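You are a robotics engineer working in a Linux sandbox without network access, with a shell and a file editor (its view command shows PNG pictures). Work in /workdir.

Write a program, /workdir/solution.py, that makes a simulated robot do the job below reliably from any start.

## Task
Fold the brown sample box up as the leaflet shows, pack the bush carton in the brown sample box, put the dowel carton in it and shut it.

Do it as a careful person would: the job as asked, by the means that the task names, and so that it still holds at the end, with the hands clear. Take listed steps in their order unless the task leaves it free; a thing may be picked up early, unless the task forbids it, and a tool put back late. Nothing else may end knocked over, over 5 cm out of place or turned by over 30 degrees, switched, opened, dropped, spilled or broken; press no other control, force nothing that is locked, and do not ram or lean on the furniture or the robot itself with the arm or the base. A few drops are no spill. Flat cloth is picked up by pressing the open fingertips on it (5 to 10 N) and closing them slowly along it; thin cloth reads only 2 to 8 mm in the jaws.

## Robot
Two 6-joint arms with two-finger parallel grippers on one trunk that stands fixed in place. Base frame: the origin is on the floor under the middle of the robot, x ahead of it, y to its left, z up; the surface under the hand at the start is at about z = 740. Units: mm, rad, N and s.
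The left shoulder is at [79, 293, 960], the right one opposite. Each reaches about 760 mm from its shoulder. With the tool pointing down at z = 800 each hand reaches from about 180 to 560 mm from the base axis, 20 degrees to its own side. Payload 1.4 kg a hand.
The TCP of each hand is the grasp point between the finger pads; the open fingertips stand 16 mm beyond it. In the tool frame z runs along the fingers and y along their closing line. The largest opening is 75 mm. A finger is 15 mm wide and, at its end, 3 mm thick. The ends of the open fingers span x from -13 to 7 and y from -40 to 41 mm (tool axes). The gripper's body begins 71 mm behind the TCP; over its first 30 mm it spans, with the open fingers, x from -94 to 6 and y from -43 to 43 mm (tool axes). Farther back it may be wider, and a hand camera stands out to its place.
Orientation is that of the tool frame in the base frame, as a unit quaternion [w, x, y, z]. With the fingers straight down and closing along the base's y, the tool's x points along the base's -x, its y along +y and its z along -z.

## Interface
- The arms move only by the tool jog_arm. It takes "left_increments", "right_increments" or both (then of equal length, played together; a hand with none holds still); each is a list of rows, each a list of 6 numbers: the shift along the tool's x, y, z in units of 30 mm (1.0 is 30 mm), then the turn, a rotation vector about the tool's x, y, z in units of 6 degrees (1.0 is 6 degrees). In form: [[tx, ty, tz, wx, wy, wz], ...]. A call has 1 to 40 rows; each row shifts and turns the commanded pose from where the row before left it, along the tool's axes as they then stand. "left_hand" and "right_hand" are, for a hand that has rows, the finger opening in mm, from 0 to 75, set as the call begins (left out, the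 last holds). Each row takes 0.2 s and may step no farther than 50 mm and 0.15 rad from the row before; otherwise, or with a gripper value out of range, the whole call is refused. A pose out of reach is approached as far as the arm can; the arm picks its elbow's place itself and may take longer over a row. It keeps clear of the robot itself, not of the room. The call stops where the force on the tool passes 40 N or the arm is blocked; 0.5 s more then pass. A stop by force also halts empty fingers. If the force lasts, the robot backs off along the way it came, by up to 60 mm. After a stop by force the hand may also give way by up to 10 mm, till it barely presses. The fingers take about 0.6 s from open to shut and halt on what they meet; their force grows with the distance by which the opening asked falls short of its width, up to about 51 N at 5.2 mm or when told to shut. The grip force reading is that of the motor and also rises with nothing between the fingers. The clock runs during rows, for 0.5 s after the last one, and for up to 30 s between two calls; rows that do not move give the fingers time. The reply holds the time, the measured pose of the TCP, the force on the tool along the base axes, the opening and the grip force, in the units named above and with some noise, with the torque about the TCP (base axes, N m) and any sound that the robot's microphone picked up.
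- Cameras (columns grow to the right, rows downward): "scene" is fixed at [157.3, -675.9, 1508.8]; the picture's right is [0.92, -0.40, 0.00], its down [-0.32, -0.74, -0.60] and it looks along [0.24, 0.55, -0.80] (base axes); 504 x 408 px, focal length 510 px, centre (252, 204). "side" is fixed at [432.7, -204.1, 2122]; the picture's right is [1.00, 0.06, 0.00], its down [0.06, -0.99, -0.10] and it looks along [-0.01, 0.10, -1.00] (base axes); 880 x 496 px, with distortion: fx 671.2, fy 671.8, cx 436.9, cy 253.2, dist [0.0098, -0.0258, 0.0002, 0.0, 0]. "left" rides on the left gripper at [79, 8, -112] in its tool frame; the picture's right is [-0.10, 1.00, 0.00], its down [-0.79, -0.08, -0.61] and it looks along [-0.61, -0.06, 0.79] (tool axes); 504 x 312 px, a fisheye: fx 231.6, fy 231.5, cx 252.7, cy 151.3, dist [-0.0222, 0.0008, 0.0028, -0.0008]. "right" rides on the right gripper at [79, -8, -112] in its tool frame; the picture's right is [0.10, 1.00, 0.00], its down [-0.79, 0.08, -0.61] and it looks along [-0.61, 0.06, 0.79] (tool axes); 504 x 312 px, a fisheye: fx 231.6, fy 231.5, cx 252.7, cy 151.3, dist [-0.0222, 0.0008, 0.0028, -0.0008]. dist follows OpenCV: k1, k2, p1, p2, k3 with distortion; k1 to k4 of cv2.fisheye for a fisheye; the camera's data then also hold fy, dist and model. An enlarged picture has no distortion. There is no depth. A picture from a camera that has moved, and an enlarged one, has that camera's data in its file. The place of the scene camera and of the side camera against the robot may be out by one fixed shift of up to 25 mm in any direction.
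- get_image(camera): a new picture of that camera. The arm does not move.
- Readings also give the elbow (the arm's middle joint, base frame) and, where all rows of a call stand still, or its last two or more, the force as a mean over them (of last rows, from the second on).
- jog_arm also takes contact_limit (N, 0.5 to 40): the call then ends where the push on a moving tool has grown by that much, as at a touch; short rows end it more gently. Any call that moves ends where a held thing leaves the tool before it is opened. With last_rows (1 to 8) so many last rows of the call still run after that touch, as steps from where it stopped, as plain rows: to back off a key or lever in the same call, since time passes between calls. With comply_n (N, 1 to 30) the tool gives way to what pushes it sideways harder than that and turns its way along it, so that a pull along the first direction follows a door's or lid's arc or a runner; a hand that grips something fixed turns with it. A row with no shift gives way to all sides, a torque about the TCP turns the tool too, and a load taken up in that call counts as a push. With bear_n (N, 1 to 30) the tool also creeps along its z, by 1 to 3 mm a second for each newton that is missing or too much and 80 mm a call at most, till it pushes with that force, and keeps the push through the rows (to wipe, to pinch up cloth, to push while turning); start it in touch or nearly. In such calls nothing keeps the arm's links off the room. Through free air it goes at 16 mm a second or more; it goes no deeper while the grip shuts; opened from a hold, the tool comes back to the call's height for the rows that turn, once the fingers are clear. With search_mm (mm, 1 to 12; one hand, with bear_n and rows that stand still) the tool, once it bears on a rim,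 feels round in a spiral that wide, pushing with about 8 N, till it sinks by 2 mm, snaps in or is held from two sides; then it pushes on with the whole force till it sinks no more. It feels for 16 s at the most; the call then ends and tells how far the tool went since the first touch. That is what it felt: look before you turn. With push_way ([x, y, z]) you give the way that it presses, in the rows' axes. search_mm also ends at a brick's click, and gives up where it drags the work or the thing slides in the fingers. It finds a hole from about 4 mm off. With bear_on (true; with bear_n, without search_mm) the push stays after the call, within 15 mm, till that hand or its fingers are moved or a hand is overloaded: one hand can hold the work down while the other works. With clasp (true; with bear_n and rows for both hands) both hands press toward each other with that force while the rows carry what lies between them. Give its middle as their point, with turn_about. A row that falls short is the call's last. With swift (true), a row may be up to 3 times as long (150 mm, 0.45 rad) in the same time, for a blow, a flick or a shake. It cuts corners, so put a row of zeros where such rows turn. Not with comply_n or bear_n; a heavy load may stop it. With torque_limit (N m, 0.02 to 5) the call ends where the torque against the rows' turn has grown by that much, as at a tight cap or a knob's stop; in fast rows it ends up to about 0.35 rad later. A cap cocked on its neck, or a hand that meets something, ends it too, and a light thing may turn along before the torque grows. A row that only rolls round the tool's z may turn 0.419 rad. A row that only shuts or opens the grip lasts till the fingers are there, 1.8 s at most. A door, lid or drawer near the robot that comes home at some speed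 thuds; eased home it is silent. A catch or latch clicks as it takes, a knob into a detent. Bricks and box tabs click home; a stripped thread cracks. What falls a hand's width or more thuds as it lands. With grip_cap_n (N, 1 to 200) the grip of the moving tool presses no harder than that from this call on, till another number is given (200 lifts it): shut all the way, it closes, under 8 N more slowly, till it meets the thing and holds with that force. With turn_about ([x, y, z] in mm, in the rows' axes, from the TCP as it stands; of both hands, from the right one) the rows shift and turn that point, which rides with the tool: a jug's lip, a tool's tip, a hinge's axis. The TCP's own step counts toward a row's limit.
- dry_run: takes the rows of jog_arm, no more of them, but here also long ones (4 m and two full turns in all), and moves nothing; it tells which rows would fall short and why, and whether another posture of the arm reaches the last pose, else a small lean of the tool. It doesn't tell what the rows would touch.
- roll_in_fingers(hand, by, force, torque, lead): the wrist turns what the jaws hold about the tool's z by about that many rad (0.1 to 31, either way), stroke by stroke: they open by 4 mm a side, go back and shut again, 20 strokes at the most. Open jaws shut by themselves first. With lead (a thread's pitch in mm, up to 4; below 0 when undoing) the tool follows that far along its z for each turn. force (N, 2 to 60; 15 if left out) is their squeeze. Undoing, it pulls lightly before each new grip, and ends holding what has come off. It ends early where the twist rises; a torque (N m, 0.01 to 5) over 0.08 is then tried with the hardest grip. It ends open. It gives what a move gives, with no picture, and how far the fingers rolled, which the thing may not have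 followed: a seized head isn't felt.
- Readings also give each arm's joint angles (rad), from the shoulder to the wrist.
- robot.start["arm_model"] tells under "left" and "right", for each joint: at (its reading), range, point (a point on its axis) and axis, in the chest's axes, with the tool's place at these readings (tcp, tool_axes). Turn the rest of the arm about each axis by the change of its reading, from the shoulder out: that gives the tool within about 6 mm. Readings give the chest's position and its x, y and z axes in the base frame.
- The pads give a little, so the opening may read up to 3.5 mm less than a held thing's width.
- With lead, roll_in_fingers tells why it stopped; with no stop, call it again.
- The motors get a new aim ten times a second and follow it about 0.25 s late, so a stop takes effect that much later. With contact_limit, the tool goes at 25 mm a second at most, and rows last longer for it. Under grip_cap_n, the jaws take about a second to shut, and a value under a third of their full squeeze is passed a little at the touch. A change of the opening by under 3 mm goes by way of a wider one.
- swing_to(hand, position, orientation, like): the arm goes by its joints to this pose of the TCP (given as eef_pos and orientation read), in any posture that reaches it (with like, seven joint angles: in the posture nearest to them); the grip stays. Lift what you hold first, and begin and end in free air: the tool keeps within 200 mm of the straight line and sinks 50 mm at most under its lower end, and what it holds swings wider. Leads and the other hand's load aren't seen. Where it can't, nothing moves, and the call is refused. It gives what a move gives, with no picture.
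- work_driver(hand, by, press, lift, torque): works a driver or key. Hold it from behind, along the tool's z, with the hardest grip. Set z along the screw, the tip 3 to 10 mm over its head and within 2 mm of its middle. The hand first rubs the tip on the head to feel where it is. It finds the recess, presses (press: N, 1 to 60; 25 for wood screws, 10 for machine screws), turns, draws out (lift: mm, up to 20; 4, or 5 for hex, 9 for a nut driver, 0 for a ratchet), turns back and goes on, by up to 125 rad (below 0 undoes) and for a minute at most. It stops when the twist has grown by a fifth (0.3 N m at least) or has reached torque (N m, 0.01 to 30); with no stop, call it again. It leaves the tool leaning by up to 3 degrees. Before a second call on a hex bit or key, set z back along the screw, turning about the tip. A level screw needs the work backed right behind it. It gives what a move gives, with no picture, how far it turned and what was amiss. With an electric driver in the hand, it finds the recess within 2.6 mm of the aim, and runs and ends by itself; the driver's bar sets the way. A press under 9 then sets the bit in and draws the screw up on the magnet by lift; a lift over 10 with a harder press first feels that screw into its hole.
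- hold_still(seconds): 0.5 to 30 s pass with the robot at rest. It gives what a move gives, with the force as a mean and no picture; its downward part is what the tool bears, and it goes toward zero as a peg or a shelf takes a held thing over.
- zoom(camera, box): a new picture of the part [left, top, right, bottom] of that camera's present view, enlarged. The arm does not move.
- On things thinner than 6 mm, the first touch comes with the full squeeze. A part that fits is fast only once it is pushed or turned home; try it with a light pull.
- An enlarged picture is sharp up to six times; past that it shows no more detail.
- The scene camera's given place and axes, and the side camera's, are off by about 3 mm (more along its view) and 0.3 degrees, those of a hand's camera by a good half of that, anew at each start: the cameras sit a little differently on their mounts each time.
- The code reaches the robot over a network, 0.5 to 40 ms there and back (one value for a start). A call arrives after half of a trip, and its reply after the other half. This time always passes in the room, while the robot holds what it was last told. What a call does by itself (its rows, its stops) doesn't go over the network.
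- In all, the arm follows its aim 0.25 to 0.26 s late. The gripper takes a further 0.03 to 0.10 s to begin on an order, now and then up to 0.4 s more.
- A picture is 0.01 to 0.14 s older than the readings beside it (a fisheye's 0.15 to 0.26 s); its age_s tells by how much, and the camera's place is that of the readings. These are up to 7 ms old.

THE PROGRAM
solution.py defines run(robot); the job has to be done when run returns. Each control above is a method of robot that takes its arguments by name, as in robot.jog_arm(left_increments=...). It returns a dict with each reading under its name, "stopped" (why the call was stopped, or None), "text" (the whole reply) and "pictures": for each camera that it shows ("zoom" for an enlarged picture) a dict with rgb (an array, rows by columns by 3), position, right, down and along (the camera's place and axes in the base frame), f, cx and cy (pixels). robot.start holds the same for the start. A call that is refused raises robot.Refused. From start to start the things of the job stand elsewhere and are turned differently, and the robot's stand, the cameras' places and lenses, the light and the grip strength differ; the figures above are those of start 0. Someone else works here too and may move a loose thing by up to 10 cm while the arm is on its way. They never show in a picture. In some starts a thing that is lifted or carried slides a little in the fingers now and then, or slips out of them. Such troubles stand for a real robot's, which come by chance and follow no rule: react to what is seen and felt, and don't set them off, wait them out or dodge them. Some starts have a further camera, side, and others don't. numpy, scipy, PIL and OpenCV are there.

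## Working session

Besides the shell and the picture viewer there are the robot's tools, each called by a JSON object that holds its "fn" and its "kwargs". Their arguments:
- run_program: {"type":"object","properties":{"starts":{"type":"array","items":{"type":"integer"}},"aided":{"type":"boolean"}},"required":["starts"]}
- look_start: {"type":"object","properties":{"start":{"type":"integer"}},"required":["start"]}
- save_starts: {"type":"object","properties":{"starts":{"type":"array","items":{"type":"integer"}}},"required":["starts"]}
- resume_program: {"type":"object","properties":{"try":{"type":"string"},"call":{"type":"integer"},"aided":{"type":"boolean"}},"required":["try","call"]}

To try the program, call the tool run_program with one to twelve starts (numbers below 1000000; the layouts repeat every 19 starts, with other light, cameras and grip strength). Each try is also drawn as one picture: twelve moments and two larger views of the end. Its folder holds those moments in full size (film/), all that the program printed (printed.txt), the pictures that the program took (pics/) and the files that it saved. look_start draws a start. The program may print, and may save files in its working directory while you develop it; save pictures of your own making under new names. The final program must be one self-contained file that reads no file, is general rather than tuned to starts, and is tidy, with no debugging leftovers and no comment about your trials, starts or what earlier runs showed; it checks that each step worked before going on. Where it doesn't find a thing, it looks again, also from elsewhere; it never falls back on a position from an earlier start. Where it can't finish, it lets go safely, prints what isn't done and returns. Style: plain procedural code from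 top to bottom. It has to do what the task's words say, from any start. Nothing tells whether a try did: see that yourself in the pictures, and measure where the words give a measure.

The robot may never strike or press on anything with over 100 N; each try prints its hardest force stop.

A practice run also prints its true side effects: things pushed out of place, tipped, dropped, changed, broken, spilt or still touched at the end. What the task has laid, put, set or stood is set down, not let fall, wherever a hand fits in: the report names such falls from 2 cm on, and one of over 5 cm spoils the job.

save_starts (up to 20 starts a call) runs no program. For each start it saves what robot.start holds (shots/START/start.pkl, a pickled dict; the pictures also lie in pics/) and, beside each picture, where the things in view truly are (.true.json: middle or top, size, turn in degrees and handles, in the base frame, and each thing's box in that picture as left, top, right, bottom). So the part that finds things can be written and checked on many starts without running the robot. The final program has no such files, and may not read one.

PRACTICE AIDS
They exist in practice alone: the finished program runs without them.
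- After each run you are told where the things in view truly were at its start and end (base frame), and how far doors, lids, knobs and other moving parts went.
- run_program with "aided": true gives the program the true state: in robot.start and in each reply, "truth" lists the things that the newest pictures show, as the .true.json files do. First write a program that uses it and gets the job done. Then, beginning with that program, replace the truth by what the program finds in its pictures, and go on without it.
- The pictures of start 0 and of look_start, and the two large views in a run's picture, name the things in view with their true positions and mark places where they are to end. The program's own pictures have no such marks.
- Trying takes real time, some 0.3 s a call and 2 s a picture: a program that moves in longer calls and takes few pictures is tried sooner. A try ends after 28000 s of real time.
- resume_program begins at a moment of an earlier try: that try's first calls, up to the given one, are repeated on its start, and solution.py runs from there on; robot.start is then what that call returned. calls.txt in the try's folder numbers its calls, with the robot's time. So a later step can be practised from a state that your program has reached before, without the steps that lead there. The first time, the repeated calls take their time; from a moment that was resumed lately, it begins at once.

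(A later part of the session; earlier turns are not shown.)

{"fn": "run_program", "kwargs": {"starts": [95,96,97,98,99,100,101,102,103,104,105,106], "aided": true}}

```text
start 95: the program ran to its end; ended at 1209 s after 690 calls; force stops 0; side effects: none; picture: runs/093_start95/film.png
truly, at the start (base frame, mm): brown sample box middle [389.0, -144.0, 741.0], turned -175.0 degrees; bush carton middle [468.0, 199.0, 748.0], turned 18.0 degrees; brown sample box inside top [389.0, -146.0, 743.0], turned -175.0 degrees; dowel carton middle [366.0, 298.0, 748.0], turned -1.0 degrees; brown sample box right side middle [270.0, -154.0, 741.0], turned to -0.0 degrees (shut 90.0, open 0.0); brown sample box right front ear middle [262.0, -52.0, 741.0], turned to -0.0 degrees (shut 90.0, open 0.0); brown sample box front wall middle [381.0, -40.0, 741.0], turned to -0.0 degrees (shut 90.0, open 0.0); brown sample box right back ear middle [279.0, -256.0, 741.0], turned to 0.0 degrees (shut 90.0, open 0.0); brown sample box wall top middle [378.0, -10.0, 741.0], turned to -0.0 degrees (shut 90.0, open 0.0); brown sample box inner wall middle [376.0, 21.0, 741.0], turned to -0.0 degrees (shut 90.0, open 0.0); brown sample box back wall middle [398.0, -248.0, 741.0], turned to -0.0 degrees (shut 90.0, open 0.0); brown sample box right lid wing middle [298.0, -359.0, 741.0], turned to 0.0 degrees (shut 90.0, open 0.0); brown sample box left side middle [508.0, -135.0, 741.0], turned to -0.0 degrees (shut 90.0, open 0.0); brown sample box left front ear middle [499.0, -32.0, 741.0], turned to -0.0 degrees (shut 90.0, open 0.0); brown sample box lid middle [406.0, -347.0, 741.0], turned to 0.0 degrees (shut 90.0, open 0.0); brown sample box left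 back ear middle [516.0, -237.0, 741.0], turned to 0.0 degrees (shut 90.0, open 0.0)
truly, at the end (base frame, mm): brown sample box middle [378.0, -11.0, 741.0], turned 177.0 degrees; bush carton middle [414.0, -11.0, 751.0], turned -93.0 degrees; brown sample box inside top [378.0, -13.0, 743.0], turned 177.0 degrees; dowel carton middle [342.0, -5.0, 751.0], turned -93.0 degrees; brown sample box wall top middle [381.0, 62.0, 797.0], turned to 81.1 degrees (shut 90.0, open 0.0); brown sample box front wall middle [382.0, 66.0, 769.0], turned to 89.6 degrees (shut 90.0, open 0.0); brown sample box inner wall middle [381.0, 59.0, 770.0], turned to 98.1 degrees (shut 90.0, open 0.0); brown sample box lid flap middle [381.0, 55.0, 767.0], turned to 87.3 degrees (shut 90.0, open 0.0); brown sample box right front ear middle [319.0, 65.0, 769.0], turned to 89.6 degrees (shut 90.0, open 0.0); brown sample box left front ear middle [444.0, 59.0, 769.0], turned to 89.6 degrees (shut 90.0, open 0.0); brown sample box lid middle [378.0, -16.0, 793.0], turned to 92.8 degrees (shut 90.0, open 0.0); brown sample box right lid wing middle [292.0, -10.0, 772.0], turned to 91.5 degrees (shut 90.0, open 0.0); brown sample box left lid wing middle [465.0, -18.0, 772.0], turned to 88.9 degrees (shut 90.0, open 0.0); brown sample box right side middle [287.0, -7.0, 769.0], turned to 89.5 degrees (shut 90.0, open 0.0); brown sample box left side middle [470.0, -15.0, 769.0], turned to 89.6 degrees (shut 90.0, open 0.0); brown sample box back wall middle [375.0, -88.0, 769.0], turned to 89.8 degrees (shut 90.0, open 0.0)
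truly, parts that move: brown sample box right side turns from 90 (shut) to 0 (open) degrees: -0 at the start, -0 to 139.7 on the way, 89.5 at the end; brown sample box right front ear turns from 90 (shut) to 0 (open) degrees: -0 at the start, -7.2 to 137.9 on the way, 89.6 at the end; brown sample box front wall turns from 90 (shut) to 0 (open) degrees: -0 at the start, -0.3 to 90.7 on the way, 89.6 at the end; brown sample box right back ear turns from 90 (shut) to 0 (open) degrees: 0 at the start, -7.4 to 152.7 on the way, 89.6 at the end; brown sample box wall top turns from 90 (shut) to 0 (open) degrees: -0 at the start, -1.1 to 82.8 on the way, 81.1 at the end; brown sample box inner wall turns from 90 (shut) to 0 (open) degrees: -0 at the start, -0 to 122.7 on the way, 98.1 at the end; brown sample box back wall turns from 90 (shut) to 0 (open) degrees: -0 at the start, -1.4 to 90.5 on the way, 89.8 at the end; brown sample box right lid wing turns from 90 (shut) to 0 (open) degrees: 0 at the start, 0 to 155.2 on the way, 91.5 at the end
== find_blank True call 12 t8 [ 389 -144  185]
== park_cartons True call 22 t24 [ 389 -144  185]
== lay_out_blank True call 52 t63 [341 -45 181]
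== fold_sides True call 188 t281 [407 -25 175]
== fold_ears True call 310 t516 [376 -26 176]
  [341] ['roll_front', 'lock_front'] heard: click, click
== fold_front True call 348 t609 [377 -26 176]
== raise_back True call 378 t691 [379 -22 177]
== crease_lid True call 591 t1036 [376 -13 178]
== stand_box_up True call 614 t1097 [378  -7 177]
== pack_bush True call 643 t1129 [378  -7 177]
== pack_dowel True call 658 t1149 [378  -7 177]
== shut_box True call 690 t1209 [378 -11 177]
wall 853 near side:90 far side:90 near front ear:90 far front ear:90 front:90 top:81 inner:98 back:90 lid:93 near wing:92 far wing:89 flap:87

start 96: the program ran to its end; ended at 1327 s after 731 calls; force stops 0; side effects: none; picture: runs/093_start96/film.png
truly, at the start (base frame, mm): brown sample box middle [443.0, -338.0, 741.0], turned 164.0 degrees; bush carton middle [623.0, 146.0, 748.0], turned -106.0 degrees; brown sample box inside top [443.0, -340.0, 743.0], turned 164.0 degrees; dowel carton middle [435.0, 76.0, 748.0], turned -172.0 degrees; brown sample box right front ear middle [357.0, -206.0, 741.0], turned to -0.0 degrees (shut 90.0, open 0.0); brown sample box right side middle [329.0, -305.0, 741.0], turned to -0.0 degrees (shut 90.0, open 0.0); brown sample box front wall middle [472.0, -238.0, 741.0], turned to -0.0 degrees (shut 90.0, open 0.0); brown sample box right back ear middle [300.0, -403.0, 741.0], turned to 0.0 degrees (shut 90.0, open 0.0); brown sample box wall top middle [481.0, -208.0, 741.0], turned to -0.0 degrees (shut 90.0, open 0.0); brown sample box inner wall middle [489.0, -179.0, 741.0], turned to -0.0 degrees (shut 90.0, open 0.0); brown sample box back wall middle [414.0, -438.0, 741.0], turned to -0.0 degrees (shut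 90.0, open 0.0); brown sample box right lid wing middle [282.0, -506.0, 741.0], turned to 0.0 degrees (shut 90.0, open 0.0); brown sample box left front ear middle [586.0, -272.0, 741.0], turned to -0.0 degrees (shut 90.0, open 0.0); brown sample box left side middle [558.0, -371.0, 741.0], turned to -0.0 degrees (shut 90.0, open 0.0); brown sample box lid middle [387.0, -533.0, 741.0], turned to 0.0 degrees (shut 90.0, open 0.0); brown sample box left back ear middle [529.0, -470.0, 741.0], turned to 0.0 degrees (shut 90.0, open 0.0)
truly, at the end (base frame, mm): brown sample box middle [379.0, -9.0, 741.0], turned 177.0 degrees; bush carton middle [412.0, -8.0, 751.0], turned 87.0 degrees; brown sample box inside top [379.0, -11.0, 743.0], turned 177.0 degrees; dowel carton middle [342.0, -2.0, 751.0], turned 87.0 degrees; brown sample box wall top middle [383.0, 64.0, 797.0], turned to 79.0 degrees (shut 90.0, open 0.0); brown sample box front wall middle [383.0, 67.0, 769.0], turned to 89.6 degrees (shut 90.0, open 0.0); brown sample box inner wall middle [382.0, 60.0, 771.0], turned to 100.1 degrees (shut 90.0, open 0.0); brown sample box lid flap middle [382.0, 57.0, 767.0], turned to 87.5 degrees (shut 90.0, open 0.0); brown sample box left front ear middle [445.0, 61.0, 769.0], turned to 89.6 degrees (shut 90.0, open 0.0); brown sample box right front ear middle [320.0, 67.0, 769.0], turned to 89.6 degrees (shut 90.0, open 0.0); brown sample box lid middle [379.0, -14.0, 793.0], turned to 92.7 degrees (shut 90.0, open 0.0); brown sample box left lid wing middle [466.0, -16.0, 772.0], turned to 88.1 degrees (shut 90.0, open 0.0); brown sample box right lid wing middle [291.0, -8.0, 772.0], turned to 88.7 degrees (shut 90.0, open 0.0); brown sample box left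 side middle [471.0, -14.0, 769.0], turned to 89.5 degrees (shut 90.0, open 0.0); brown sample box right side middle [287.0, -5.0, 769.0], turned to 89.5 degrees (shut 90.0, open 0.0); brown sample box back wall middle [375.0, -86.0, 769.0], turned to 90.0 degrees (shut 90.0, open 0.0)
truly, parts that move: brown sample box right front ear turns from 90 (shut) to 0 (open) degrees: -0 at the start, -6.7 to 136.3 on the way, 89.6 at the end; brown sample box right side turns from 90 (shut) to 0 (open) degrees: -0 at the start, -0 to 139.4 on the way, 89.5 at the end; brown sample box front wall turns from 90 (shut) to 0 (open) degrees: -0 at the start, -0.7 to 91.3 on the way, 89.6 at the end; brown sample box right back ear turns from 90 (shut) to 0 (open) degrees: 0 at the start, -6.7 to 150.8 on the way, 89.6 at the end; brown sample box wall top turns from 90 (shut) to 0 (open) degrees: -0 at the start, -0.5 to 80.3 on the way, 79 at the end; brown sample box inner wall turns from 90 (shut) to 0 (open) degrees: -0 at the start, -0 to 122.8 on the way, 100.1 at the end; brown sample box back wall turns from 90 (shut) to 0 (open) degrees: -0 at the start, -1.5 to 90.5 on the way, 90 at the end; brown sample box right lid wing turns from 90 (shut) to 0 (open) degrees: 0 at the start, 0 to 149.3 on the way, 88.7 at the end
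== find_blank True call 12 t8 [ 443 -338  164]
== park_cartons True call 41 t52 [ 443 -338  164]
== lay_out_blank True call 81 t114 [345 -34 180]
== fold_sides True call 221 t358 [396 -20 176]
== fold_ears True call 343 t591 [368 -21 175]
  [375] ['roll_front', 'lock_front'] heard: click, click
== fold_front True call 382 t684 [368 -21 175]
== raise_back True call 412 t766 [371 -17 176]
== crease_lid True call 646 t1164 [374 -10 178]
== stand_box_up True call 669 t1226 [379  -7 177]
== pack_bush True call 684 t1245 [379  -7 177]
== pack_dowel True call 699 t1267 [379  -7 177]
== shut_box True call 731 t1327 [379  -9 177]
wall 905 near side:90 far side:90 near front ear:90 far front ear:90 front:90 top:79 inner:100 back:90 lid:93 near wing:89 far wing:88 flap:88

start 97: the program ran to its end; ended at 1259 s after 706 calls; force stops 0; side effects: none; picture: runs/093_start97/film.png
truly, at the start (base frame, mm): brown sample box middle [294.0, -165.0, 741.0], turned -157.0 degrees; bush carton middle [613.0, 251.0, 748.0], turned -139.0 degrees; brown sample box inside top [294.0, -167.0, 743.0], turned -157.0 degrees; dowel carton middle [513.0, 175.0, 748.0], turned 87.0 degrees; brown sample box front wall middle [253.0, -69.0, 741.0], turned to -0.0 degrees (shut 90.0, open 0.0); brown sample box wall top middle [241.0, -40.0, 741.0], turned to -0.0 degrees (shut 90.0, open 0.0); brown sample box left side middle [404.0, -119.0, 741.0], turned to -0.0 degrees (shut 90.0, open 0.0); brown sample box left front ear middle [364.0, -25.0, 741.0], turned to -0.0 degrees (shut 90.0, open 0.0); brown sample box back wall middle [334.0, -261.0, 741.0], turned to -0.0 degrees (shut 90.0, open 0.0); brown sample box right side middle [184.0, -211.0, 741.0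], turned to -0.0 degrees (shut 90.0, open 0.0); brown sample box inner wall middle [230.0, -12.0, 741.0], turned to -0.0 degrees (shut 90.0, open 0.0); brown sample box right front ear middle [144.0, -116.0, 741.0], turned to -0.0 degrees (shut 90.0, open 0.0); brown sample box left back ear middle [443.0, -214.0, 741.0], turned to 0.0 degrees (shut 90.0, open 0.0); brown sample box right back ear middle [223.0, -306.0, 741.0], turned to 0.0 degrees (shut 90.0, open 0.0); brown sample box lid middle [372.0, -353.0, 741.0], turned to 0.0 degrees (shut 90.0, open 0.0); brown sample box left lid wing middle [473.0, -314.0, 741.0], turned to 0.0 degrees (shut 90.0, open 0.0)
truly, at the end (base frame, mm): brown sample box middle [374.0, -7.0, 741.0], turned 176.0 degrees; bush carton middle [407.0, -10.0, 751.0], turned 86.0 degrees; brown sample box inside top [374.0, -8.0, 743.0], turned 176.0 degrees; dowel carton middle [337.0, 0.0, 751.0], turned -94.0 degrees; brown sample box wall top middle [378.0, 67.0, 797.0], turned to 79.7 degrees (shut 90.0, open 0.0); brown sample box front wall middle [378.0, 70.0, 769.0], turned to 89.6 degrees (shut 90.0, open 0.0); brown sample box inner wall middle [378.0, 63.0, 771.0], turned to 99.5 degrees (shut 90.0, open 0.0); brown sample box lid flap middle [378.0, 59.0, 767.0], turned to 87.3 degrees (shut 90.0, open 0.0); brown sample box right front ear middle [316.0, 70.0, 769.0], turned to 89.6 degrees (shut 90.0, open 0.0); brown sample box left front ear middle [440.0, 63.0, 769.0], turned to 89.6 degrees (shut 90.0, open 0.0); brown sample box lid middle [373.0, -12.0, 793.0], turned to 92.8 degrees (shut 90.0, open 0.0); brown sample box right lid wing middle [287.0, -4.0, 772.0], turned to 90.7 degrees (shut 90.0, open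 0.0); brown sample box right side middle [282.0, -1.0, 769.0], turned to 89.5 degrees (shut 90.0, open 0.0); brown sample box left lid wing middle [461.0, -15.0, 772.0], turned to 88.1 degrees (shut 90.0, open 0.0); brown sample box left side middle [465.0, -12.0, 769.0], turned to 89.6 degrees (shut 90.0, open 0.0); brown sample box back wall middle [369.0, -83.0, 769.0], turned to 89.8 degrees (shut 90.0, open 0.0)
truly, parts that move: brown sample box front wall turns from 90 (shut) to 0 (open) degrees: -0 at the start, -0.7 to 92.2 on the way, 89.6 at the end; brown sample box wall top turns from 90 (shut) to 0 (open) degrees: -0 at the start, -0.7 to 80.9 on the way, 79.7 at the end; brown sample box left side turns from 90 (shut) to 0 (open) degrees: -0 at the start, -0 to 142.4 on the way, 89.6 at the end; brown sample box left front ear turns from 90 (shut) to 0 (open) degrees: -0 at the start, -12.9 to 136.8 on the way, 89.6 at the end; brown sample box back wall turns from 90 (shut) to 0 (open) degrees: -0 at the start, -1.4 to 90.5 on the way, 89.8 at the end; brown sample box right side turns from 90 (shut) to 0 (open) degrees: -0 at the start, -0 to 137.1 on the way, 89.5 at the end; brown sample box inner wall turns from 90 (shut) to 0 (open) degrees: -0 at the start, -0 to 122.4 on the way, 99.5 at the end; brown sample box right front ear turns from 90 (shut) to 0 (open) degrees: -0 at the start, -5 to 136.9 on the way, 89.6 at the end
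== find_blank True call 12 t9 [ 294 -165  203]
== park_cartons True call 41 t54 [ 294 -165  202]
== lay_out_blank True call 80 t113 [337 -32 182]
== fold_sides True call 220 t342 [388 -16 175]
== fold_ears True call 326 t551 [371 -20 175]
  [358] ['roll_front', 'lock_front'] heard: click, click
== fold_front True call 365 t648 [372 -18 175]
== raise_back True call 395 t730 [374 -12 176]
== crease_lid True call 621 t1095 [372  -3 177]
== stand_box_up True call 644 t1157 [373  -4 177]
== pack_bush True call 659 t1176 [373  -4 177]
== pack_dowel True call 674 t1198 [373  -4 177]
== shut_box True call 706 t1259 [374  -7 177]
wall 890 near side:90 far side:90 near front ear:90 far front ear:90 front:90 top:80 inner:100 back:90 lid:93 near wing:91 far wing:88 flap:87

start 98: the program ran to its end; ended at 1282 s after 710 calls; force stops 0; side effects: none; picture: runs/093_start98/film.png
truly, at the start (base frame, mm): brown sample box middle [352.0, -135.0, 741.0], turned 167.0 degrees; bush carton middle [612.0, 173.0, 748.0], turned -75.0 degrees; brown sample box inside top [351.0, -136.0, 743.0], turned 167.0 degrees; dowel carton middle [439.0, 100.0, 748.0], turned -34.0 degrees; brown sample box right side middle [235.0, -109.0, 741.0], turned to -0.0 degrees (shut 90.0, open 0.0); brown sample box front wall middle [374.0, -33.0, 741.0], turned to -0.0 degrees (shut 90.0, open 0.0); brown sample box back wall middle [329.0, -237.0, 741.0], turned to -0.0 degrees (shut 90.0, open 0.0); brown sample box right front ear middle [258.0, -9.0, 741.0], turned to -0.0 degrees (shut 90.0, open 0.0); brown sample box right back ear middle [213.0, -209.0, 741.0], turned to 0.0 degrees (shut 90.0, open 0.0); brown sample box wall top middle [381.0, -3.0,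 741.0], turned to -0.0 degrees (shut 90.0, open 0.0); brown sample box left side middle [468.0, -161.0, 741.0], turned to -0.0 degrees (shut 90.0, open 0.0); brown sample box inner wall middle [388.0, 27.0, 741.0], turned to -0.0 degrees (shut 90.0, open 0.0); brown sample box left front ear middle [490.0, -61.0, 741.0], turned to -0.0 degrees (shut 90.0, open 0.0); brown sample box left back ear middle [445.0, -261.0, 741.0], turned to 0.0 degrees (shut 90.0, open 0.0); brown sample box lid middle [307.0, -333.0, 741.0], turned to 0.0 degrees (shut 90.0, open 0.0); brown sample box right lid wing middle [201.0, -313.0, 741.0], turned to 0.0 degrees (shut 90.0, open 0.0)
truly, at the end (base frame, mm): brown sample box middle [376.0, -13.0, 741.0], turned 177.0 degrees; bush carton middle [407.0, -15.0, 751.0], turned -93.0 degrees; brown sample box inside top [376.0, -14.0, 743.0], turned 177.0 degrees; dowel carton middle [340.0, -9.0, 751.0], turned -94.0 degrees; brown sample box wall top middle [380.0, 61.0, 797.0], turned to 79.5 degrees (shut 90.0, open 0.0); brown sample box front wall middle [380.0, 64.0, 769.0], turned to 89.6 degrees (shut 90.0, open 0.0); brown sample box inner wall middle [380.0, 57.0, 771.0], turned to 99.6 degrees (shut 90.0, open 0.0); brown sample box lid flap middle [379.0, 53.0, 767.0], turned to 87.3 degrees (shut 90.0, open 0.0); brown sample box right front ear middle [318.0, 64.0, 769.0], turned to 89.6 degrees (shut 90.0, open 0.0); brown sample box left front ear middle [442.0, 57.0, 769.0], turned to 89.6 degrees (shut 90.0, open 0.0); brown sample box lid middle [375.0, -18.0, 793.0], turned to 92.9 degrees (shut 90.0, open 0.0); brown sample box right lid wing middle [289.0, -10.0, 772.0], turned to 90.5 degrees (shut 90.0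, open 0.0); brown sample box right side middle [284.0, -7.0, 769.0], turned to 89.5 degrees (shut 90.0, open 0.0); brown sample box left lid wing middle [463.0, -20.0, 772.0], turned to 88.1 degrees (shut 90.0, open 0.0); brown sample box left side middle [467.0, -18.0, 769.0], turned to 89.6 degrees (shut 90.0, open 0.0); brown sample box back wall middle [371.0, -89.0, 769.0], turned to 89.8 degrees (shut 90.0, open 0.0)
truly, parts that move: brown sample box right side turns from 90 (shut) to 0 (open) degrees: -0 at the start, -0 to 139.6 on the way, 89.5 at the end; brown sample box front wall turns from 90 (shut) to 0 (open) degrees: -0 at the start, -0.7 to 91.2 on the way, 89.6 at the end; brown sample box back wall turns from 90 (shut) to 0 (open) degrees: -0 at the start, -1.8 to 90.5 on the way, 89.8 at the end; brown sample box right front ear turns from 90 (shut) to 0 (open) degrees: -0 at the start, -7 to 136.1 on the way, 89.6 at the end; brown sample box right back ear turns from 90 (shut) to 0 (open) degrees: 0 at the start, -7.2 to 150.6 on the way, 89.6 at the end; brown sample box wall top turns from 90 (shut) to 0 (open) degrees: -0 at the start, -1.6 to 82.1 on the way, 79.5 at the end; brown sample box left side turns from 90 (shut) to 0 (open) degrees: -0 at the start, -0 to 139.6 on the way, 89.6 at the end; brown sample box inner wall turns from 90 (shut) to 0 (open) degrees: -0 at the start, -0 to 125.1 on the way, 99.6 at the end
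== find_blank True call 12 t9 [ 352 -135  167]
== park_cartons True call 39 t51 [ 352 -135  168]
== lay_out_blank True call 69 t90 [345 -47 180]
== fold_sides True call 203 t335 [415 -20 174]
== fold_ears True call 322 t562 [375 -25 176]
  [352] ['roll_front', 'lock_front'] heard: click, click
== fold_front True call 359 t655 [376 -24 177]
== raise_back True call 389 t736 [380 -21 177]
== crease_lid True call 625 t1121 [372  -8 177]
== stand_box_up True call 648 t1183 [375  -8 177]
== pack_bush True call 663 t1202 [375  -8 177]
== pack_dowel True call 678 t1223 [375  -8 177]
== shut_box True call 710 t1282 [376 -13 177]
wall 893 near side:90 far side:90 near front ear:90 far front ear:90 front:90 top:80 inner:100 back:90 lid:93 near wing:90 far wing:88 flap:87

start 99: the program ran to its end; ended at 1406 s after 779 calls; force stops 1, the hardest at 40 N; side effects: none; picture: runs/093_start99/film.png
truly, at the start (base frame, mm): brown sample box middle [424.0, -219.0, 741.0], turned -177.0 degrees; bush carton middle [618.0, 111.0, 748.0], turned 9.0 degrees; brown sample box inside top [424.0, -221.0, 743.0], turned -177.0 degrees; dowel carton middle [452.0, 284.0, 748.0], turned -49.0 degrees; brown sample box right front ear middle [301.0, -122.0, 741.0], turned to -0.0 degrees (shut 90.0, open 0.0); brown sample box right side middle [305.0, -225.0, 741.0], turned to -0.0 degrees (shut 90.0, open 0.0); brown sample box front wall middle [419.0, -115.0, 741.0], turned to -0.0 degrees (shut 90.0, open 0.0); brown sample box wall top middle [418.0, -84.0, 741.0], turned to -0.0 degrees (shut 90.0, open 0.0); brown sample box inner wall middle [417.0, -54.0, 741.0], turned to -0.0 degrees (shut 90.0, open 0.0); brown sample box right back ear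 middle [310.0, -327.0, 741.0], turned to 0.0 degrees (shut 90.0, open 0.0); brown sample box back wall middle [429.0, -324.0, 741.0], turned to -0.0 degrees (shut 90.0, open 0.0); brown sample box left front ear middle [538.0, -112.0, 741.0], turned to -0.0 degrees (shut 90.0, open 0.0); brown sample box left side middle [543.0, -214.0, 741.0], turned to -0.0 degrees (shut 90.0, open 0.0); brown sample box right lid wing middle [325.0, -431.0, 741.0], turned to 0.0 degrees (shut 90.0, open 0.0); brown sample box left back ear middle [548.0, -317.0, 741.0], turned to 0.0 degrees (shut 90.0, open 0.0); brown sample box lid middle [433.0, -423.0, 741.0], turned to 0.0 degrees (shut 90.0, open 0.0)
truly, at the end (base frame, mm): brown sample box middle [380.0, -16.0, 741.0], turned 177.0 degrees; bush carton middle [412.0, -17.0, 751.0], turned -93.0 degrees; brown sample box inside top [380.0, -17.0, 743.0], turned 177.0 degrees; dowel carton middle [343.0, -13.0, 751.0], turned -93.0 degrees; brown sample box wall top middle [384.0, 58.0, 797.0], turned to 82.0 degrees (shut 90.0, open 0.0); brown sample box front wall middle [384.0, 61.0, 769.0], turned to 89.5 degrees (shut 90.0, open 0.0); brown sample box inner wall middle [384.0, 54.0, 770.0], turned to 97.2 degrees (shut 90.0, open 0.0); brown sample box lid flap middle [383.0, 50.0, 767.0], turned to 87.4 degrees (shut 90.0, open 0.0); brown sample box right front ear middle [322.0, 61.0, 769.0], turned to 89.6 degrees (shut 90.0, open 0.0); brown sample box left front ear middle [446.0, 55.0, 769.0], turned to 89.6 degrees (shut 90.0, open 0.0); brown sample box lid middle [380.0, -21.0, 793.0], turned to 92.8 degrees (shut 90.0, open 0.0); brown sample box right lid wing middle [294.0, -14.0, 772.0], turned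 to 91.5 degrees (shut 90.0, open 0.0); brown sample box right side middle [289.0, -11.0, 769.0], turned to 89.5 degrees (shut 90.0, open 0.0); brown sample box left lid wing middle [468.0, -23.0, 772.0], turned to 88.1 degrees (shut 90.0, open 0.0); brown sample box left side middle [472.0, -20.0, 769.0], turned to 89.6 degrees (shut 90.0, open 0.0); brown sample box back wall middle [377.0, -92.0, 769.0], turned to 89.8 degrees (shut 90.0, open 0.0)
truly, parts that move: brown sample box right front ear turns from 90 (shut) to 0 (open) degrees: -0 at the start, -12.3 to 136.2 on the way, 89.6 at the end; brown sample box right side turns from 90 (shut) to 0 (open) degrees: -0 at the start, -0 to 142.1 on the way, 89.5 at the end; brown sample box front wall turns from 90 (shut) to 0 (open) degrees: -0 at the start, -0.7 to 90.6 on the way, 89.5 at the end; brown sample box wall top turns from 90 (shut) to 0 (open) degrees: -0 at the start, -0.6 to 84.1 on the way, 82 at the end; brown sample box inner wall turns from 90 (shut) to 0 (open) degrees: -0 at the start, -0 to 125.4 on the way, 97.2 at the end; brown sample box right back ear turns from 90 (shut) to 0 (open) degrees: 0 at the start, -12.5 to 152.4 on the way, 89.6 at the end; brown sample box back wall turns from 90 (shut) to 0 (open) degrees: -0 at the start, -1.4 to 90.5 on the way, 89.8 at the end; brown sample box left front ear turns from 90 (shut) to 0 (open) degrees: -0 at the start, -12.3 to 138.5 on the way, 89.6 at the end
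== find_blank True call 12 t9 [ 424 -219  183]
== park_cartons True call 56 t69 [ 424 -220  182]
== lay_out_blank True call 86 t112 [334 -50 181]
== fold_sides True call 230 t375 [393 -23 175]
== fold_ears True call 337 t589 [377 -22 175]
  [366] ['roll_front', 'lock_front'] heard: click, click
== fold_front True call 373 t681 [379 -20 175]
== raise_back True call 403 t764 [378 -18 175]
  [618] ['raise_panel', 'attempt'] stopped in row 1 (right hand): the force on the tool passed its limit at 40 N (the readings are from after the stop); the commanded pose is now the measured one
lift: stopped in row 1 (right hand): the force on the tool passed its limit at 40 N (the readings are from after the stop); the commanded pose is now the measured one
== crease_lid True call 694 t1244 [379 -16 176]
== stand_box_up True call 717 t1307 [380 -13 178]
== pack_bush True call 732 t1327 [380 -13 178]
== pack_dowel True call 747 t1346 [380 -13 178]
== shut_box True call 779 t1406 [380 -16 177]
wall 946 near side:90 far side:90 near front ear:90 far front ear:90 front:90 top:82 inner:97 back:90 lid:93 near wing:92 far wing:88 flap:87

start 100: the program ran to its end; ended at 1448 s after 836 calls; force stops 2, the hardest at 40 N; side effects: none; picture: runs/093_start100/film.png
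truly, at the start (base frame, mm): brown sample box middle [363.0, -188.0, 741.0], turned 159.0 degrees; bush carton middle [588.0, 42.0, 748.0], turned -2.0 degrees; brown sample box inside top [362.0, -189.0, 743.0], turned 159.0 degrees; dowel carton middle [428.0, -23.0, 751.0], turned -98.0 degrees; brown sample box right side middle [251.0, -146.0, 741.0], turned to -0.0 degrees (shut 90.0, open 0.0); brown sample box right front ear middle [287.0, -50.0, 741.0], turned to -0.0 degrees (shut 90.0, open 0.0); brown sample box right back ear middle [215.0, -242.0, 741.0], turned to 0.0 degrees (shut 90.0, open 0.0); brown sample box back wall middle [326.0, -285.0, 741.0], turned to -0.0 degrees (shut 90.0, open 0.0); brown sample box front wall middle [399.0, -90.0, 741.0], turned to -0.0 degrees (shut 90.0, open 0.0); brown sample box inner wall middle [421.0, -33.0, 741.0], turned to -0.0 degrees (shut 90.0, open 0.0); brown sample box wall top middle [410.0, -61.0, 741.0], turned to -0.0 degrees (shut 90.0, open 0.0); brown sample box right lid wing middle [189.0, -343.0, 741.0], turned to 0.0 degrees (shut 90.0, open 0.0); brown sample box lid middle [291.0, -378.0, 741.0], turned to 0.0 degrees (shut 90.0, open 0.0); brown sample box left side middle [474.0, -230.0, 741.0], turned to 0.0 degrees (shut 90.0, open 0.0); brown sample box left back ear middle [438.0, -326.0, 741.0], turned to 0.0 degrees (shut 90.0, open 0.0); brown sample box left front ear middle [510.0, -134.0, 741.0], turned to -0.0 degrees (shut 90.0, open 0.0)
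truly, at the end (base frame, mm): brown sample box middle [375.0, -18.0, 741.0], turned 177.0 degrees; bush carton middle [408.0, -19.0, 751.0], turned -93.0 degrees; brown sample box inside top [375.0, -20.0, 743.0], turned 177.0 degrees; dowel carton middle [342.0, -11.0, 751.0], turned 87.0 degrees; brown sample box wall top middle [378.0, 55.0, 797.0], turned to 78.7 degrees (shut 90.0, open 0.0); brown sample box front wall middle [379.0, 58.0, 769.0], turned to 89.6 degrees (shut 90.0, open 0.0); brown sample box inner wall middle [378.0, 51.0, 771.0], turned to 100.4 degrees (shut 90.0, open 0.0); brown sample box lid flap middle [378.0, 48.0, 767.0], turned to 87.4 degrees (shut 90.0, open 0.0); brown sample box right front ear middle [316.0, 58.0, 769.0], turned to 89.6 degrees (shut 90.0, open 0.0); brown sample box left front ear middle [441.0, 52.0, 769.0], turned to 89.6 degrees (shut 90.0, open 0.0); brown sample box lid middle [375.0, -23.0, 793.0], turned to 92.8 degrees (shut 90.0, open 0.0); brown sample box right lid wing middle [288.0, -17.0, 772.0], turned to 89.6 degrees (shut 90.0, open 0.0); brown sample box right side middle [283.0, -14.0, 769.0], turned to 89.5 degrees (shut 90.0, open 0.0); brown sample box left lid wing middle [462.0, -25.0, 772.0], turned to 88.1 degrees (shut 90.0, open 0.0); brown sample box left side middle [466.0, -23.0, 769.0], turned to 89.6 degrees (shut 90.0, open 0.0); brown sample box back wall middle [371.0, -95.0, 769.0], turned to 89.8 degrees (shut 90.0, open 0.0)
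truly, parts that move: brown sample box right side turns from 90 (shut) to 0 (open) degrees: -0 at the start, -0 to 139 on the way, 89.5 at the end; brown sample box right front ear turns from 90 (shut) to 0 (open) degrees: -0 at the start, -6.4 to 138.1 on the way, 89.6 at the end; brown sample box right back ear turns from 90 (shut) to 0 (open) degrees: 0 at the start, -6.5 to 152.3 on the way, 89.6 at the end; brown sample box back wall turns from 90 (shut) to 0 (open) degrees: -0 at the start, -1.4 to 90.5 on the way, 89.8 at the end; brown sample box front wall turns from 90 (shut) to 0 (open) degrees: -0 at the start, -0.4 to 92 on the way, 89.6 at the end; brown sample box inner wall turns from 90 (shut) to 0 (open) degrees: -0 at the start, -0 to 122.7 on the way, 100.4 at the end; brown sample box wall top turns from 90 (shut) to 0 (open) degrees: -0 at the start, -0.8 to 79.9 on the way, 78.7 at the end; brown sample box right lid wing turns from 90 (shut) to 0 (open) degrees: 0 at the start, 0 to 151 on the way, 89.6 at the end
== find_blank True call 12 t8 [ 363 -188  159]
== park_cartons True call 41 t55 [ 363 -189  159]
  [47] ['drag', 'slide'] stopped in row 4 (right hand): the force on the tool passed its limit at 40 N (the readings are from after the stop); the commanded pose is now the measured one
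drag: stopped in row 4 (right hand): the force on the tool passed its limit at 40 N (the readings are from after the stop); the commanded pose is now the measured one
== lay_out_blank True call 88 t136 [342 -46 178]
== fold_sides True call 231 t365 [404 -26 175]
== fold_ears True call 350 t596 [371 -35 176]
  [382] ['roll_front', 'lock_front'] heard: click, click
== fold_front True call 389 t691 [372 -35 176]
== raise_back True call 432 t797 [378 -10 177]
  [480] ['attempt', 'lift'] stopped in row 2 (right hand): the force on the tool passed its limit at 40 N (the readings are from after the stop); the commanded pose is now the measured one
lift: stopped in row 2 (right hand): the force on the tool passed its limit at 40 N (the readings are from after the stop); the commanded pose is now the measured one
== crease_lid True call 737 t1270 [374 -12 177]
== stand_box_up True call 760 t1332 [374 -11 177]
== pack_bush True call 775 t1352 [374 -11 177]
== pack_dowel True call 804 t1387 [374 -11 177]
== shut_box True call 836 t1448 [375 -18 177]
wall 999 near side:90 far side:90 near front ear:90 far front ear:90 front:90 top:79 inner:100 back:90 lid:93 near wing:90 far wing:88 flap:87

start 101: the program ran to its end; ended at 1212 s after 689 calls; force stops 0; side effects: none; picture: runs/093_start101/film.png
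truly, at the start (base frame, mm): brown sample box middle [452.0, -60.0, 741.0], turned 153.0 degrees; bush carton middle [542.0, 210.0, 748.0], turned 35.0 degrees; brown sample box inside top [452.0, -61.0, 743.0], turned 153.0 degrees; dowel carton middle [517.0, 302.0, 748.0], turned -172.0 degrees; brown sample box lid flap middle [315.0, -324.0, 741.0], turned to 0.0 degrees (shut 90.0, open 0.0); brown sample box right front ear middle [394.0, 86.0, 741.0], turned to -0.0 degrees (shut 90.0, open 0.0); brown sample box lid middle [359.0, -240.0, 741.0], turned to 0.0 degrees (shut 90.0, open 0.0); brown sample box left lid wing middle [453.0, -293.0, 741.0], turned to 0.0 degrees (shut 90.0, open 0.0); brown sample box right lid wing middle [261.0, -193.0, 741.0], turned to 0.0 degrees (shut 90.0, open 0.0); brown sample box right side middle [347.0, -5.0, 741.0], turned to -0.0 degrees (shut 90.0, open 0.0); brown sample box inner wall middle [529.0, 87.0, 741.0], turned to -0.0 degrees (shut 90.0, open 0.0); brown sample box wall top middle [515.0, 60.0, 741.0], turned to -0.0 degrees (shut 90.0, open 0.0); brown sample box front wall middle [500.0, 33.0, 741.0], turned to -0.0 degrees (shut 90.0, open 0.0); brown sample box back wall middle [404.0, -152.0, 741.0], turned to -0.0 degrees (shut 90.0, open 0.0); brown sample box left back ear middle [511.0, -205.0, 741.0], turned to 0.0 degrees (shut 90.0, open 0.0); brown sample box right back ear middle [299.0, -96.0, 741.0], turned to 0.0 degrees (shut 90.0, open 0.0)
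truly, at the end (base frame, mm): brown sample box middle [377.0, -19.0, 741.0], turned 177.0 degrees; bush carton middle [412.0, -20.0, 751.0], turned -93.0 degrees; brown sample box inside top [377.0, -21.0, 743.0], turned 177.0 degrees; dowel carton middle [340.0, -13.0, 751.0], turned 87.0 degrees; brown sample box wall top middle [380.0, 54.0, 797.0], turned to 81.0 degrees (shut 90.0, open 0.0); brown sample box front wall middle [380.0, 58.0, 769.0], turned to 89.6 degrees (shut 90.0, open 0.0); brown sample box inner wall middle [380.0, 51.0, 770.0], turned to 98.2 degrees (shut 90.0, open 0.0); brown sample box lid flap middle [380.0, 47.0, 767.0], turned to 87.2 degrees (shut 90.0, open 0.0); brown sample box right front ear middle [318.0, 57.0, 769.0], turned to 89.6 degrees (shut 90.0, open 0.0); brown sample box left front ear middle [443.0, 51.0, 769.0], turned to 89.6 degrees (shut 90.0, open 0.0); brown sample box lid middle [377.0, -24.0, 793.0], turned to 93.0 degrees (shut 90.0, open 0.0); brown sample box right lid wing middle [290.0, -18.0, 772.0], turned to 90.9 degrees (shut 90.0, open 0.0); brown sample box right side middle [285.0, -15.0, 769.0], turned to 89.6 degrees (shut 90.0, open 0.0); brown sample box left lid wing middle [464.0, -26.0, 772.0], turned to 88.1 degrees (shut 90.0, open 0.0); brown sample box left side middle [468.0, -23.0, 769.0], turned to 89.6 degrees (shut 90.0, open 0.0); brown sample box back wall middle [373.0, -96.0, 769.0], turned to 89.7 degrees (shut 90.0, open 0.0)
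truly, parts that move: brown sample box lid flap turns from 90 (shut) to 0 (open) degrees: 0 at the start, 0 to 111.9 on the way, 87.2 at the end; brown sample box right front ear turns from 90 (shut) to 0 (open) degrees: -0 at the start, -15.8 to 136.4 on the way, 89.6 at the end; brown sample box lid turns from 90 (shut) to 0 (open) degrees: 0 at the start, -3.4 to 93 on the way, 93 at the end; brown sample box left lid wing turns from 90 (shut) to 0 (open) degrees: 0 at the start, 0 to 148.8 on the way, 88.1 at the end; brown sample box right lid wing turns from 90 (shut) to 0 (open) degrees: 0 at the start, 0 to 153.9 on the way, 90.9 at the end; brown sample box right side turns from 90 (shut) to 0 (open) degrees: -0 at the start, -0 to 143.7 on the way, 89.6 at the end; brown sample box inner wall turns from 90 (shut) to 0 (open) degrees: -0 at the start, -0.1 to 124.2 on the way, 98.2 at the end; brown sample box wall top turns from 90 (shut) to 0 (open) degrees: -0 at the start, -0.5 to 82.7 on the way, 81 at the end
== find_blank True call 12 t8 [452 -60 152]
== park_cartons True call 32 t39 [452 -60 152]
== lay_out_blank True call 84 t120 [348 -38 176]
== fold_sides True call 203 t306 [407 -24 175]
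== fold_ears True call 324 t536 [368 -27 177]
  [354] ['roll_front', 'lock_front'] heard: click, click
== fold_front True call 361 t628 [368 -27 177]
== raise_back True call 391 t709 [369 -25 177]
== crease_lid True call 604 t1052 [374 -15 178]
== stand_box_up True call 627 t1114 [376 -16 178]
== pack_bush True call 642 t1133 [377 -16 178]
== pack_dowel True call 657 t1153 [377 -16 178]
== shut_box True call 689 t1212 [377 -19 177]
wall 861 near side:90 far side:90 near front ear:90 far front ear:90 front:90 top:81 inner:98 back:90 lid:93 near wing:91 far wing:88 flap:87

start 102: the program ran to its end; ended at 1303 s after 708 calls; force stops 0; side effects: none; picture: runs/093_start102/film.png
truly, at the start (base frame, mm): brown sample box middle [374.0, -312.0, 741.0], turned -167.0 degrees; bush carton middle [687.0, 46.0, 748.0], turned 159.0 degrees; brown sample box inside top [375.0, -314.0, 743.0], turned -167.0 degrees; dowel carton middle [431.0, 225.0, 748.0], turned 137.0 degrees; brown sample box right side middle [258.0, -339.0, 741.0], turned to -0.0 degrees (shut 90.0, open 0.0); brown sample box back wall middle [398.0, -414.0, 741.0], turned to -0.0 degrees (shut 90.0, open 0.0); brown sample box right back ear middle [282.0, -439.0, 741.0], turned to 0.0 degrees (shut 90.0, open 0.0); brown sample box front wall middle [351.0, -211.0, 741.0], turned to -0.0 degrees (shut 90.0, open 0.0); brown sample box right front ear middle [235.0, -239.0, 741.0], turned to -0.0 degrees (shut 90.0, open 0.0); brown sample box wall top middle [344.0, -181.0, 741.0], turned to -0.0 degrees (shut 90.0, open 0.0); brown sample box left side middle [490.0, -286.0, 741.0], turned to -0.0 degrees (shut 90.0, open 0.0); brown sample box inner wall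 middle [337.0, -151.0, 741.0], turned to -0.0 degrees (shut 90.0, open 0.0); brown sample box left back ear middle [513.0, -385.0, 741.0], turned to 0.0 degrees (shut 90.0, open 0.0); brown sample box lid middle [420.0, -510.0, 741.0], turned to 0.0 degrees (shut 90.0, open 0.0); brown sample box left front ear middle [467.0, -186.0, 741.0], turned to -0.0 degrees (shut 90.0, open 0.0); brown sample box right lid wing middle [316.0, -538.0, 741.0], turned to 0.0 degrees (shut 90.0, open 0.0)
truly, at the end (base frame, mm): brown sample box middle [377.0, -11.0, 741.0], turned 176.0 degrees; bush carton middle [410.0, -12.0, 751.0], turned 86.0 degrees; brown sample box inside top [377.0, -12.0, 743.0], turned 176.0 degrees; dowel carton middle [341.0, -7.0, 751.0], turned 86.0 degrees; brown sample box wall top middle [382.0, 63.0, 797.0], turned to 78.5 degrees (shut 90.0, open 0.0); brown sample box front wall middle [382.0, 66.0, 769.0], turned to 89.6 degrees (shut 90.0, open 0.0); brown sample box inner wall middle [381.0, 59.0, 771.0], turned to 100.6 degrees (shut 90.0, open 0.0); brown sample box lid flap middle [381.0, 55.0, 767.0], turned to 87.3 degrees (shut 90.0, open 0.0); brown sample box right front ear middle [319.0, 66.0, 769.0], turned to 89.6 degrees (shut 90.0, open 0.0); brown sample box left front ear middle [444.0, 58.0, 769.0], turned to 89.6 degrees (shut 90.0, open 0.0); brown sample box lid middle [377.0, -16.0, 793.0], turned to 92.8 degrees (shut 90.0, open 0.0); brown sample box right lid wing middle [291.0, -8.0, 772.0], turned to 91.8 degrees (shut 90.0, open 0.0); brown sample box right side middle [285.0, -5.0, 769.0], turned to 89.5 degrees (shut 90.0, open 0.0); brown sample box left lid wing middle [464.0, -19.0, 772.0], turned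 to 88.1 degrees (shut 90.0, open 0.0); brown sample box left side middle [468.0, -17.0, 769.0], turned to 89.6 degrees (shut 90.0, open 0.0); brown sample box back wall middle [372.0, -87.0, 769.0], turned to 89.8 degrees (shut 90.0, open 0.0)
truly, parts that move: brown sample box right side turns from 90 (shut) to 0 (open) degrees: -0 at the start, -0 to 139.7 on the way, 89.5 at the end; brown sample box back wall turns from 90 (shut) to 0 (open) degrees: -0 at the start, -1.4 to 90.5 on the way, 89.8 at the end; brown sample box right back ear turns from 90 (shut) to 0 (open) degrees: 0 at the start, -7.4 to 152 on the way, 89.6 at the end; brown sample box front wall turns from 90 (shut) to 0 (open) degrees: -0 at the start, -0.4 to 91.5 on the way, 89.6 at the end; brown sample box right front ear turns from 90 (shut) to 0 (open) degrees: -0 at the start, -7.2 to 138.6 on the way, 89.6 at the end; brown sample box wall top turns from 90 (shut) to 0 (open) degrees: -0 at the start, -0.7 to 79.4 on the way, 78.5 at the end; brown sample box left side turns from 90 (shut) to 0 (open) degrees: -0 at the start, -0 to 141.8 on the way, 89.6 at the end; brown sample box inner wall turns from 90 (shut) to 0 (open) degrees: -0 at the start, -0 to 122.9 on the way, 100.6 at the end
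== find_blank True call 12 t8 [ 374 -312  193]
== park_cartons True call 41 t50 [ 374 -312  193]
== lay_out_blank True call 80 t110 [338 -42 180]
== fold_sides True call 218 t355 [407 -23 174]
== fold_ears True call 324 t573 [371 -25 177]
  [355] ['roll_front', 'lock_front'] heard: click, click
== fold_front True call 362 t666 [371 -24 177]
== raise_back True call 392 t748 [373 -23 178]
== crease_lid True call 615 t1132 [375 -10 178]
== stand_box_up True call 638 t1194 [377  -8 177]
== pack_bush True call 661 t1222 [377  -8 177]
== pack_dowel True call 676 t1244 [377  -8 177]
== shut_box True call 708 t1303 [377 -11 176]
wall 889 near side:90 far side:90 near front ear:90 far front ear:90 front:90 top:78 inner:101 back:90 lid:93 near wing:92 far wing:88 flap:87

start 103: the program ran to its end; ended at 1367 s after 738 calls; force stops 0; side effects: none; picture: runs/093_start103/film.png
truly, at the start (base frame, mm): brown sample box middle [356.0, -63.0, 741.0], turned -163.0 degrees; bush carton middle [461.0, 337.0, 748.0], turned 80.0 degrees; brown sample box inside top [356.0, -65.0, 743.0], turned -163.0 degrees; dowel carton middle [468.0, 195.0, 748.0], turned -1.0 degrees; brown sample box right side middle [242.0, -98.0, 741.0], turned to -0.0 degrees (shut 90.0, open 0.0); brown sample box right front ear middle [212.0, 1.0, 741.0], turned to -0.0 degrees (shut 90.0, open 0.0); brown sample box front wall middle [326.0, 36.0, 741.0], turned to -0.0 degrees (shut 90.0, open 0.0); brown sample box wall top middle [317.0, 66.0, 741.0], turned to -0.0 degrees (shut 90.0, open 0.0); brown sample box inner wall middle [308.0, 95.0, 741.0], turned to -0.0 degrees (shut 90.0, open 0.0); brown sample box right back ear middle [271.0, -196.0, 741.0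], turned to 0.0 degrees (shut 90.0, open 0.0); brown sample box back wall middle [386.0, -163.0, 741.0], turned to -0.0 degrees (shut 90.0, open 0.0); brown sample box left side middle [470.0, -29.0, 741.0], turned to -0.0 degrees (shut 90.0, open 0.0); brown sample box left front ear middle [440.0, 69.0, 741.0], turned to -0.0 degrees (shut 90.0, open 0.0); brown sample box left back ear middle [499.0, -128.0, 741.0], turned to 0.0 degrees (shut 90.0, open 0.0); brown sample box right lid wing middle [311.0, -292.0, 741.0], turned to 0.0 degrees (shut 90.0, open 0.0); brown sample box lid middle [414.0, -258.0, 741.0], turned to 0.0 degrees (shut 90.0, open 0.0)
truly, at the end (base frame, mm): brown sample box middle [378.0, -4.0, 741.0], turned 177.0 degrees; bush carton middle [411.0, -3.0, 751.0], turned -93.0 degrees; dowel carton middle [342.0, 0.0, 751.0], turned -93.0 degrees; brown sample box wall top middle [381.0, 69.0, 797.0], turned to 79.9 degrees (shut 90.0, open 0.0); brown sample box front wall middle [382.0, 72.0, 769.0], turned to 89.6 degrees (shut 90.0, open 0.0); brown sample box inner wall middle [381.0, 65.0, 771.0], turned to 99.3 degrees (shut 90.0, open 0.0); brown sample box lid flap middle [381.0, 62.0, 767.0], turned to 87.1 degrees (shut 90.0, open 0.0); brown sample box right front ear middle [319.0, 72.0, 769.0], turned to 89.6 degrees (shut 90.0, open 0.0); brown sample box left front ear middle [444.0, 66.0, 769.0], turned to 89.6 degrees (shut 90.0, open 0.0); brown sample box lid middle [378.0, -10.0, 793.0], turned to 93.0 degrees (shut 90.0, open 0.0); brown sample box right lid wing middle [291.0, -3.0, 772.0], turned to 90.3 degrees (shut 90.0, open 0.0); brown sample box right side middle [287.0, 0.0, 769.0], turned to 89.6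 degrees (shut 90.0, open 0.0); brown sample box left lid wing middle [466.0, -11.0, 772.0], turned to 88.1 degrees (shut 90.0, open 0.0); brown sample box left side middle [470.0, -8.0, 769.0], turned to 89.6 degrees (shut 90.0, open 0.0); brown sample box back wall middle [375.0, -81.0, 769.0], turned to 89.5 degrees (shut 90.0, open 0.0); brown sample box right back ear middle [313.0, -75.0, 769.0], turned to 89.6 degrees (shut 90.0, open 0.0)
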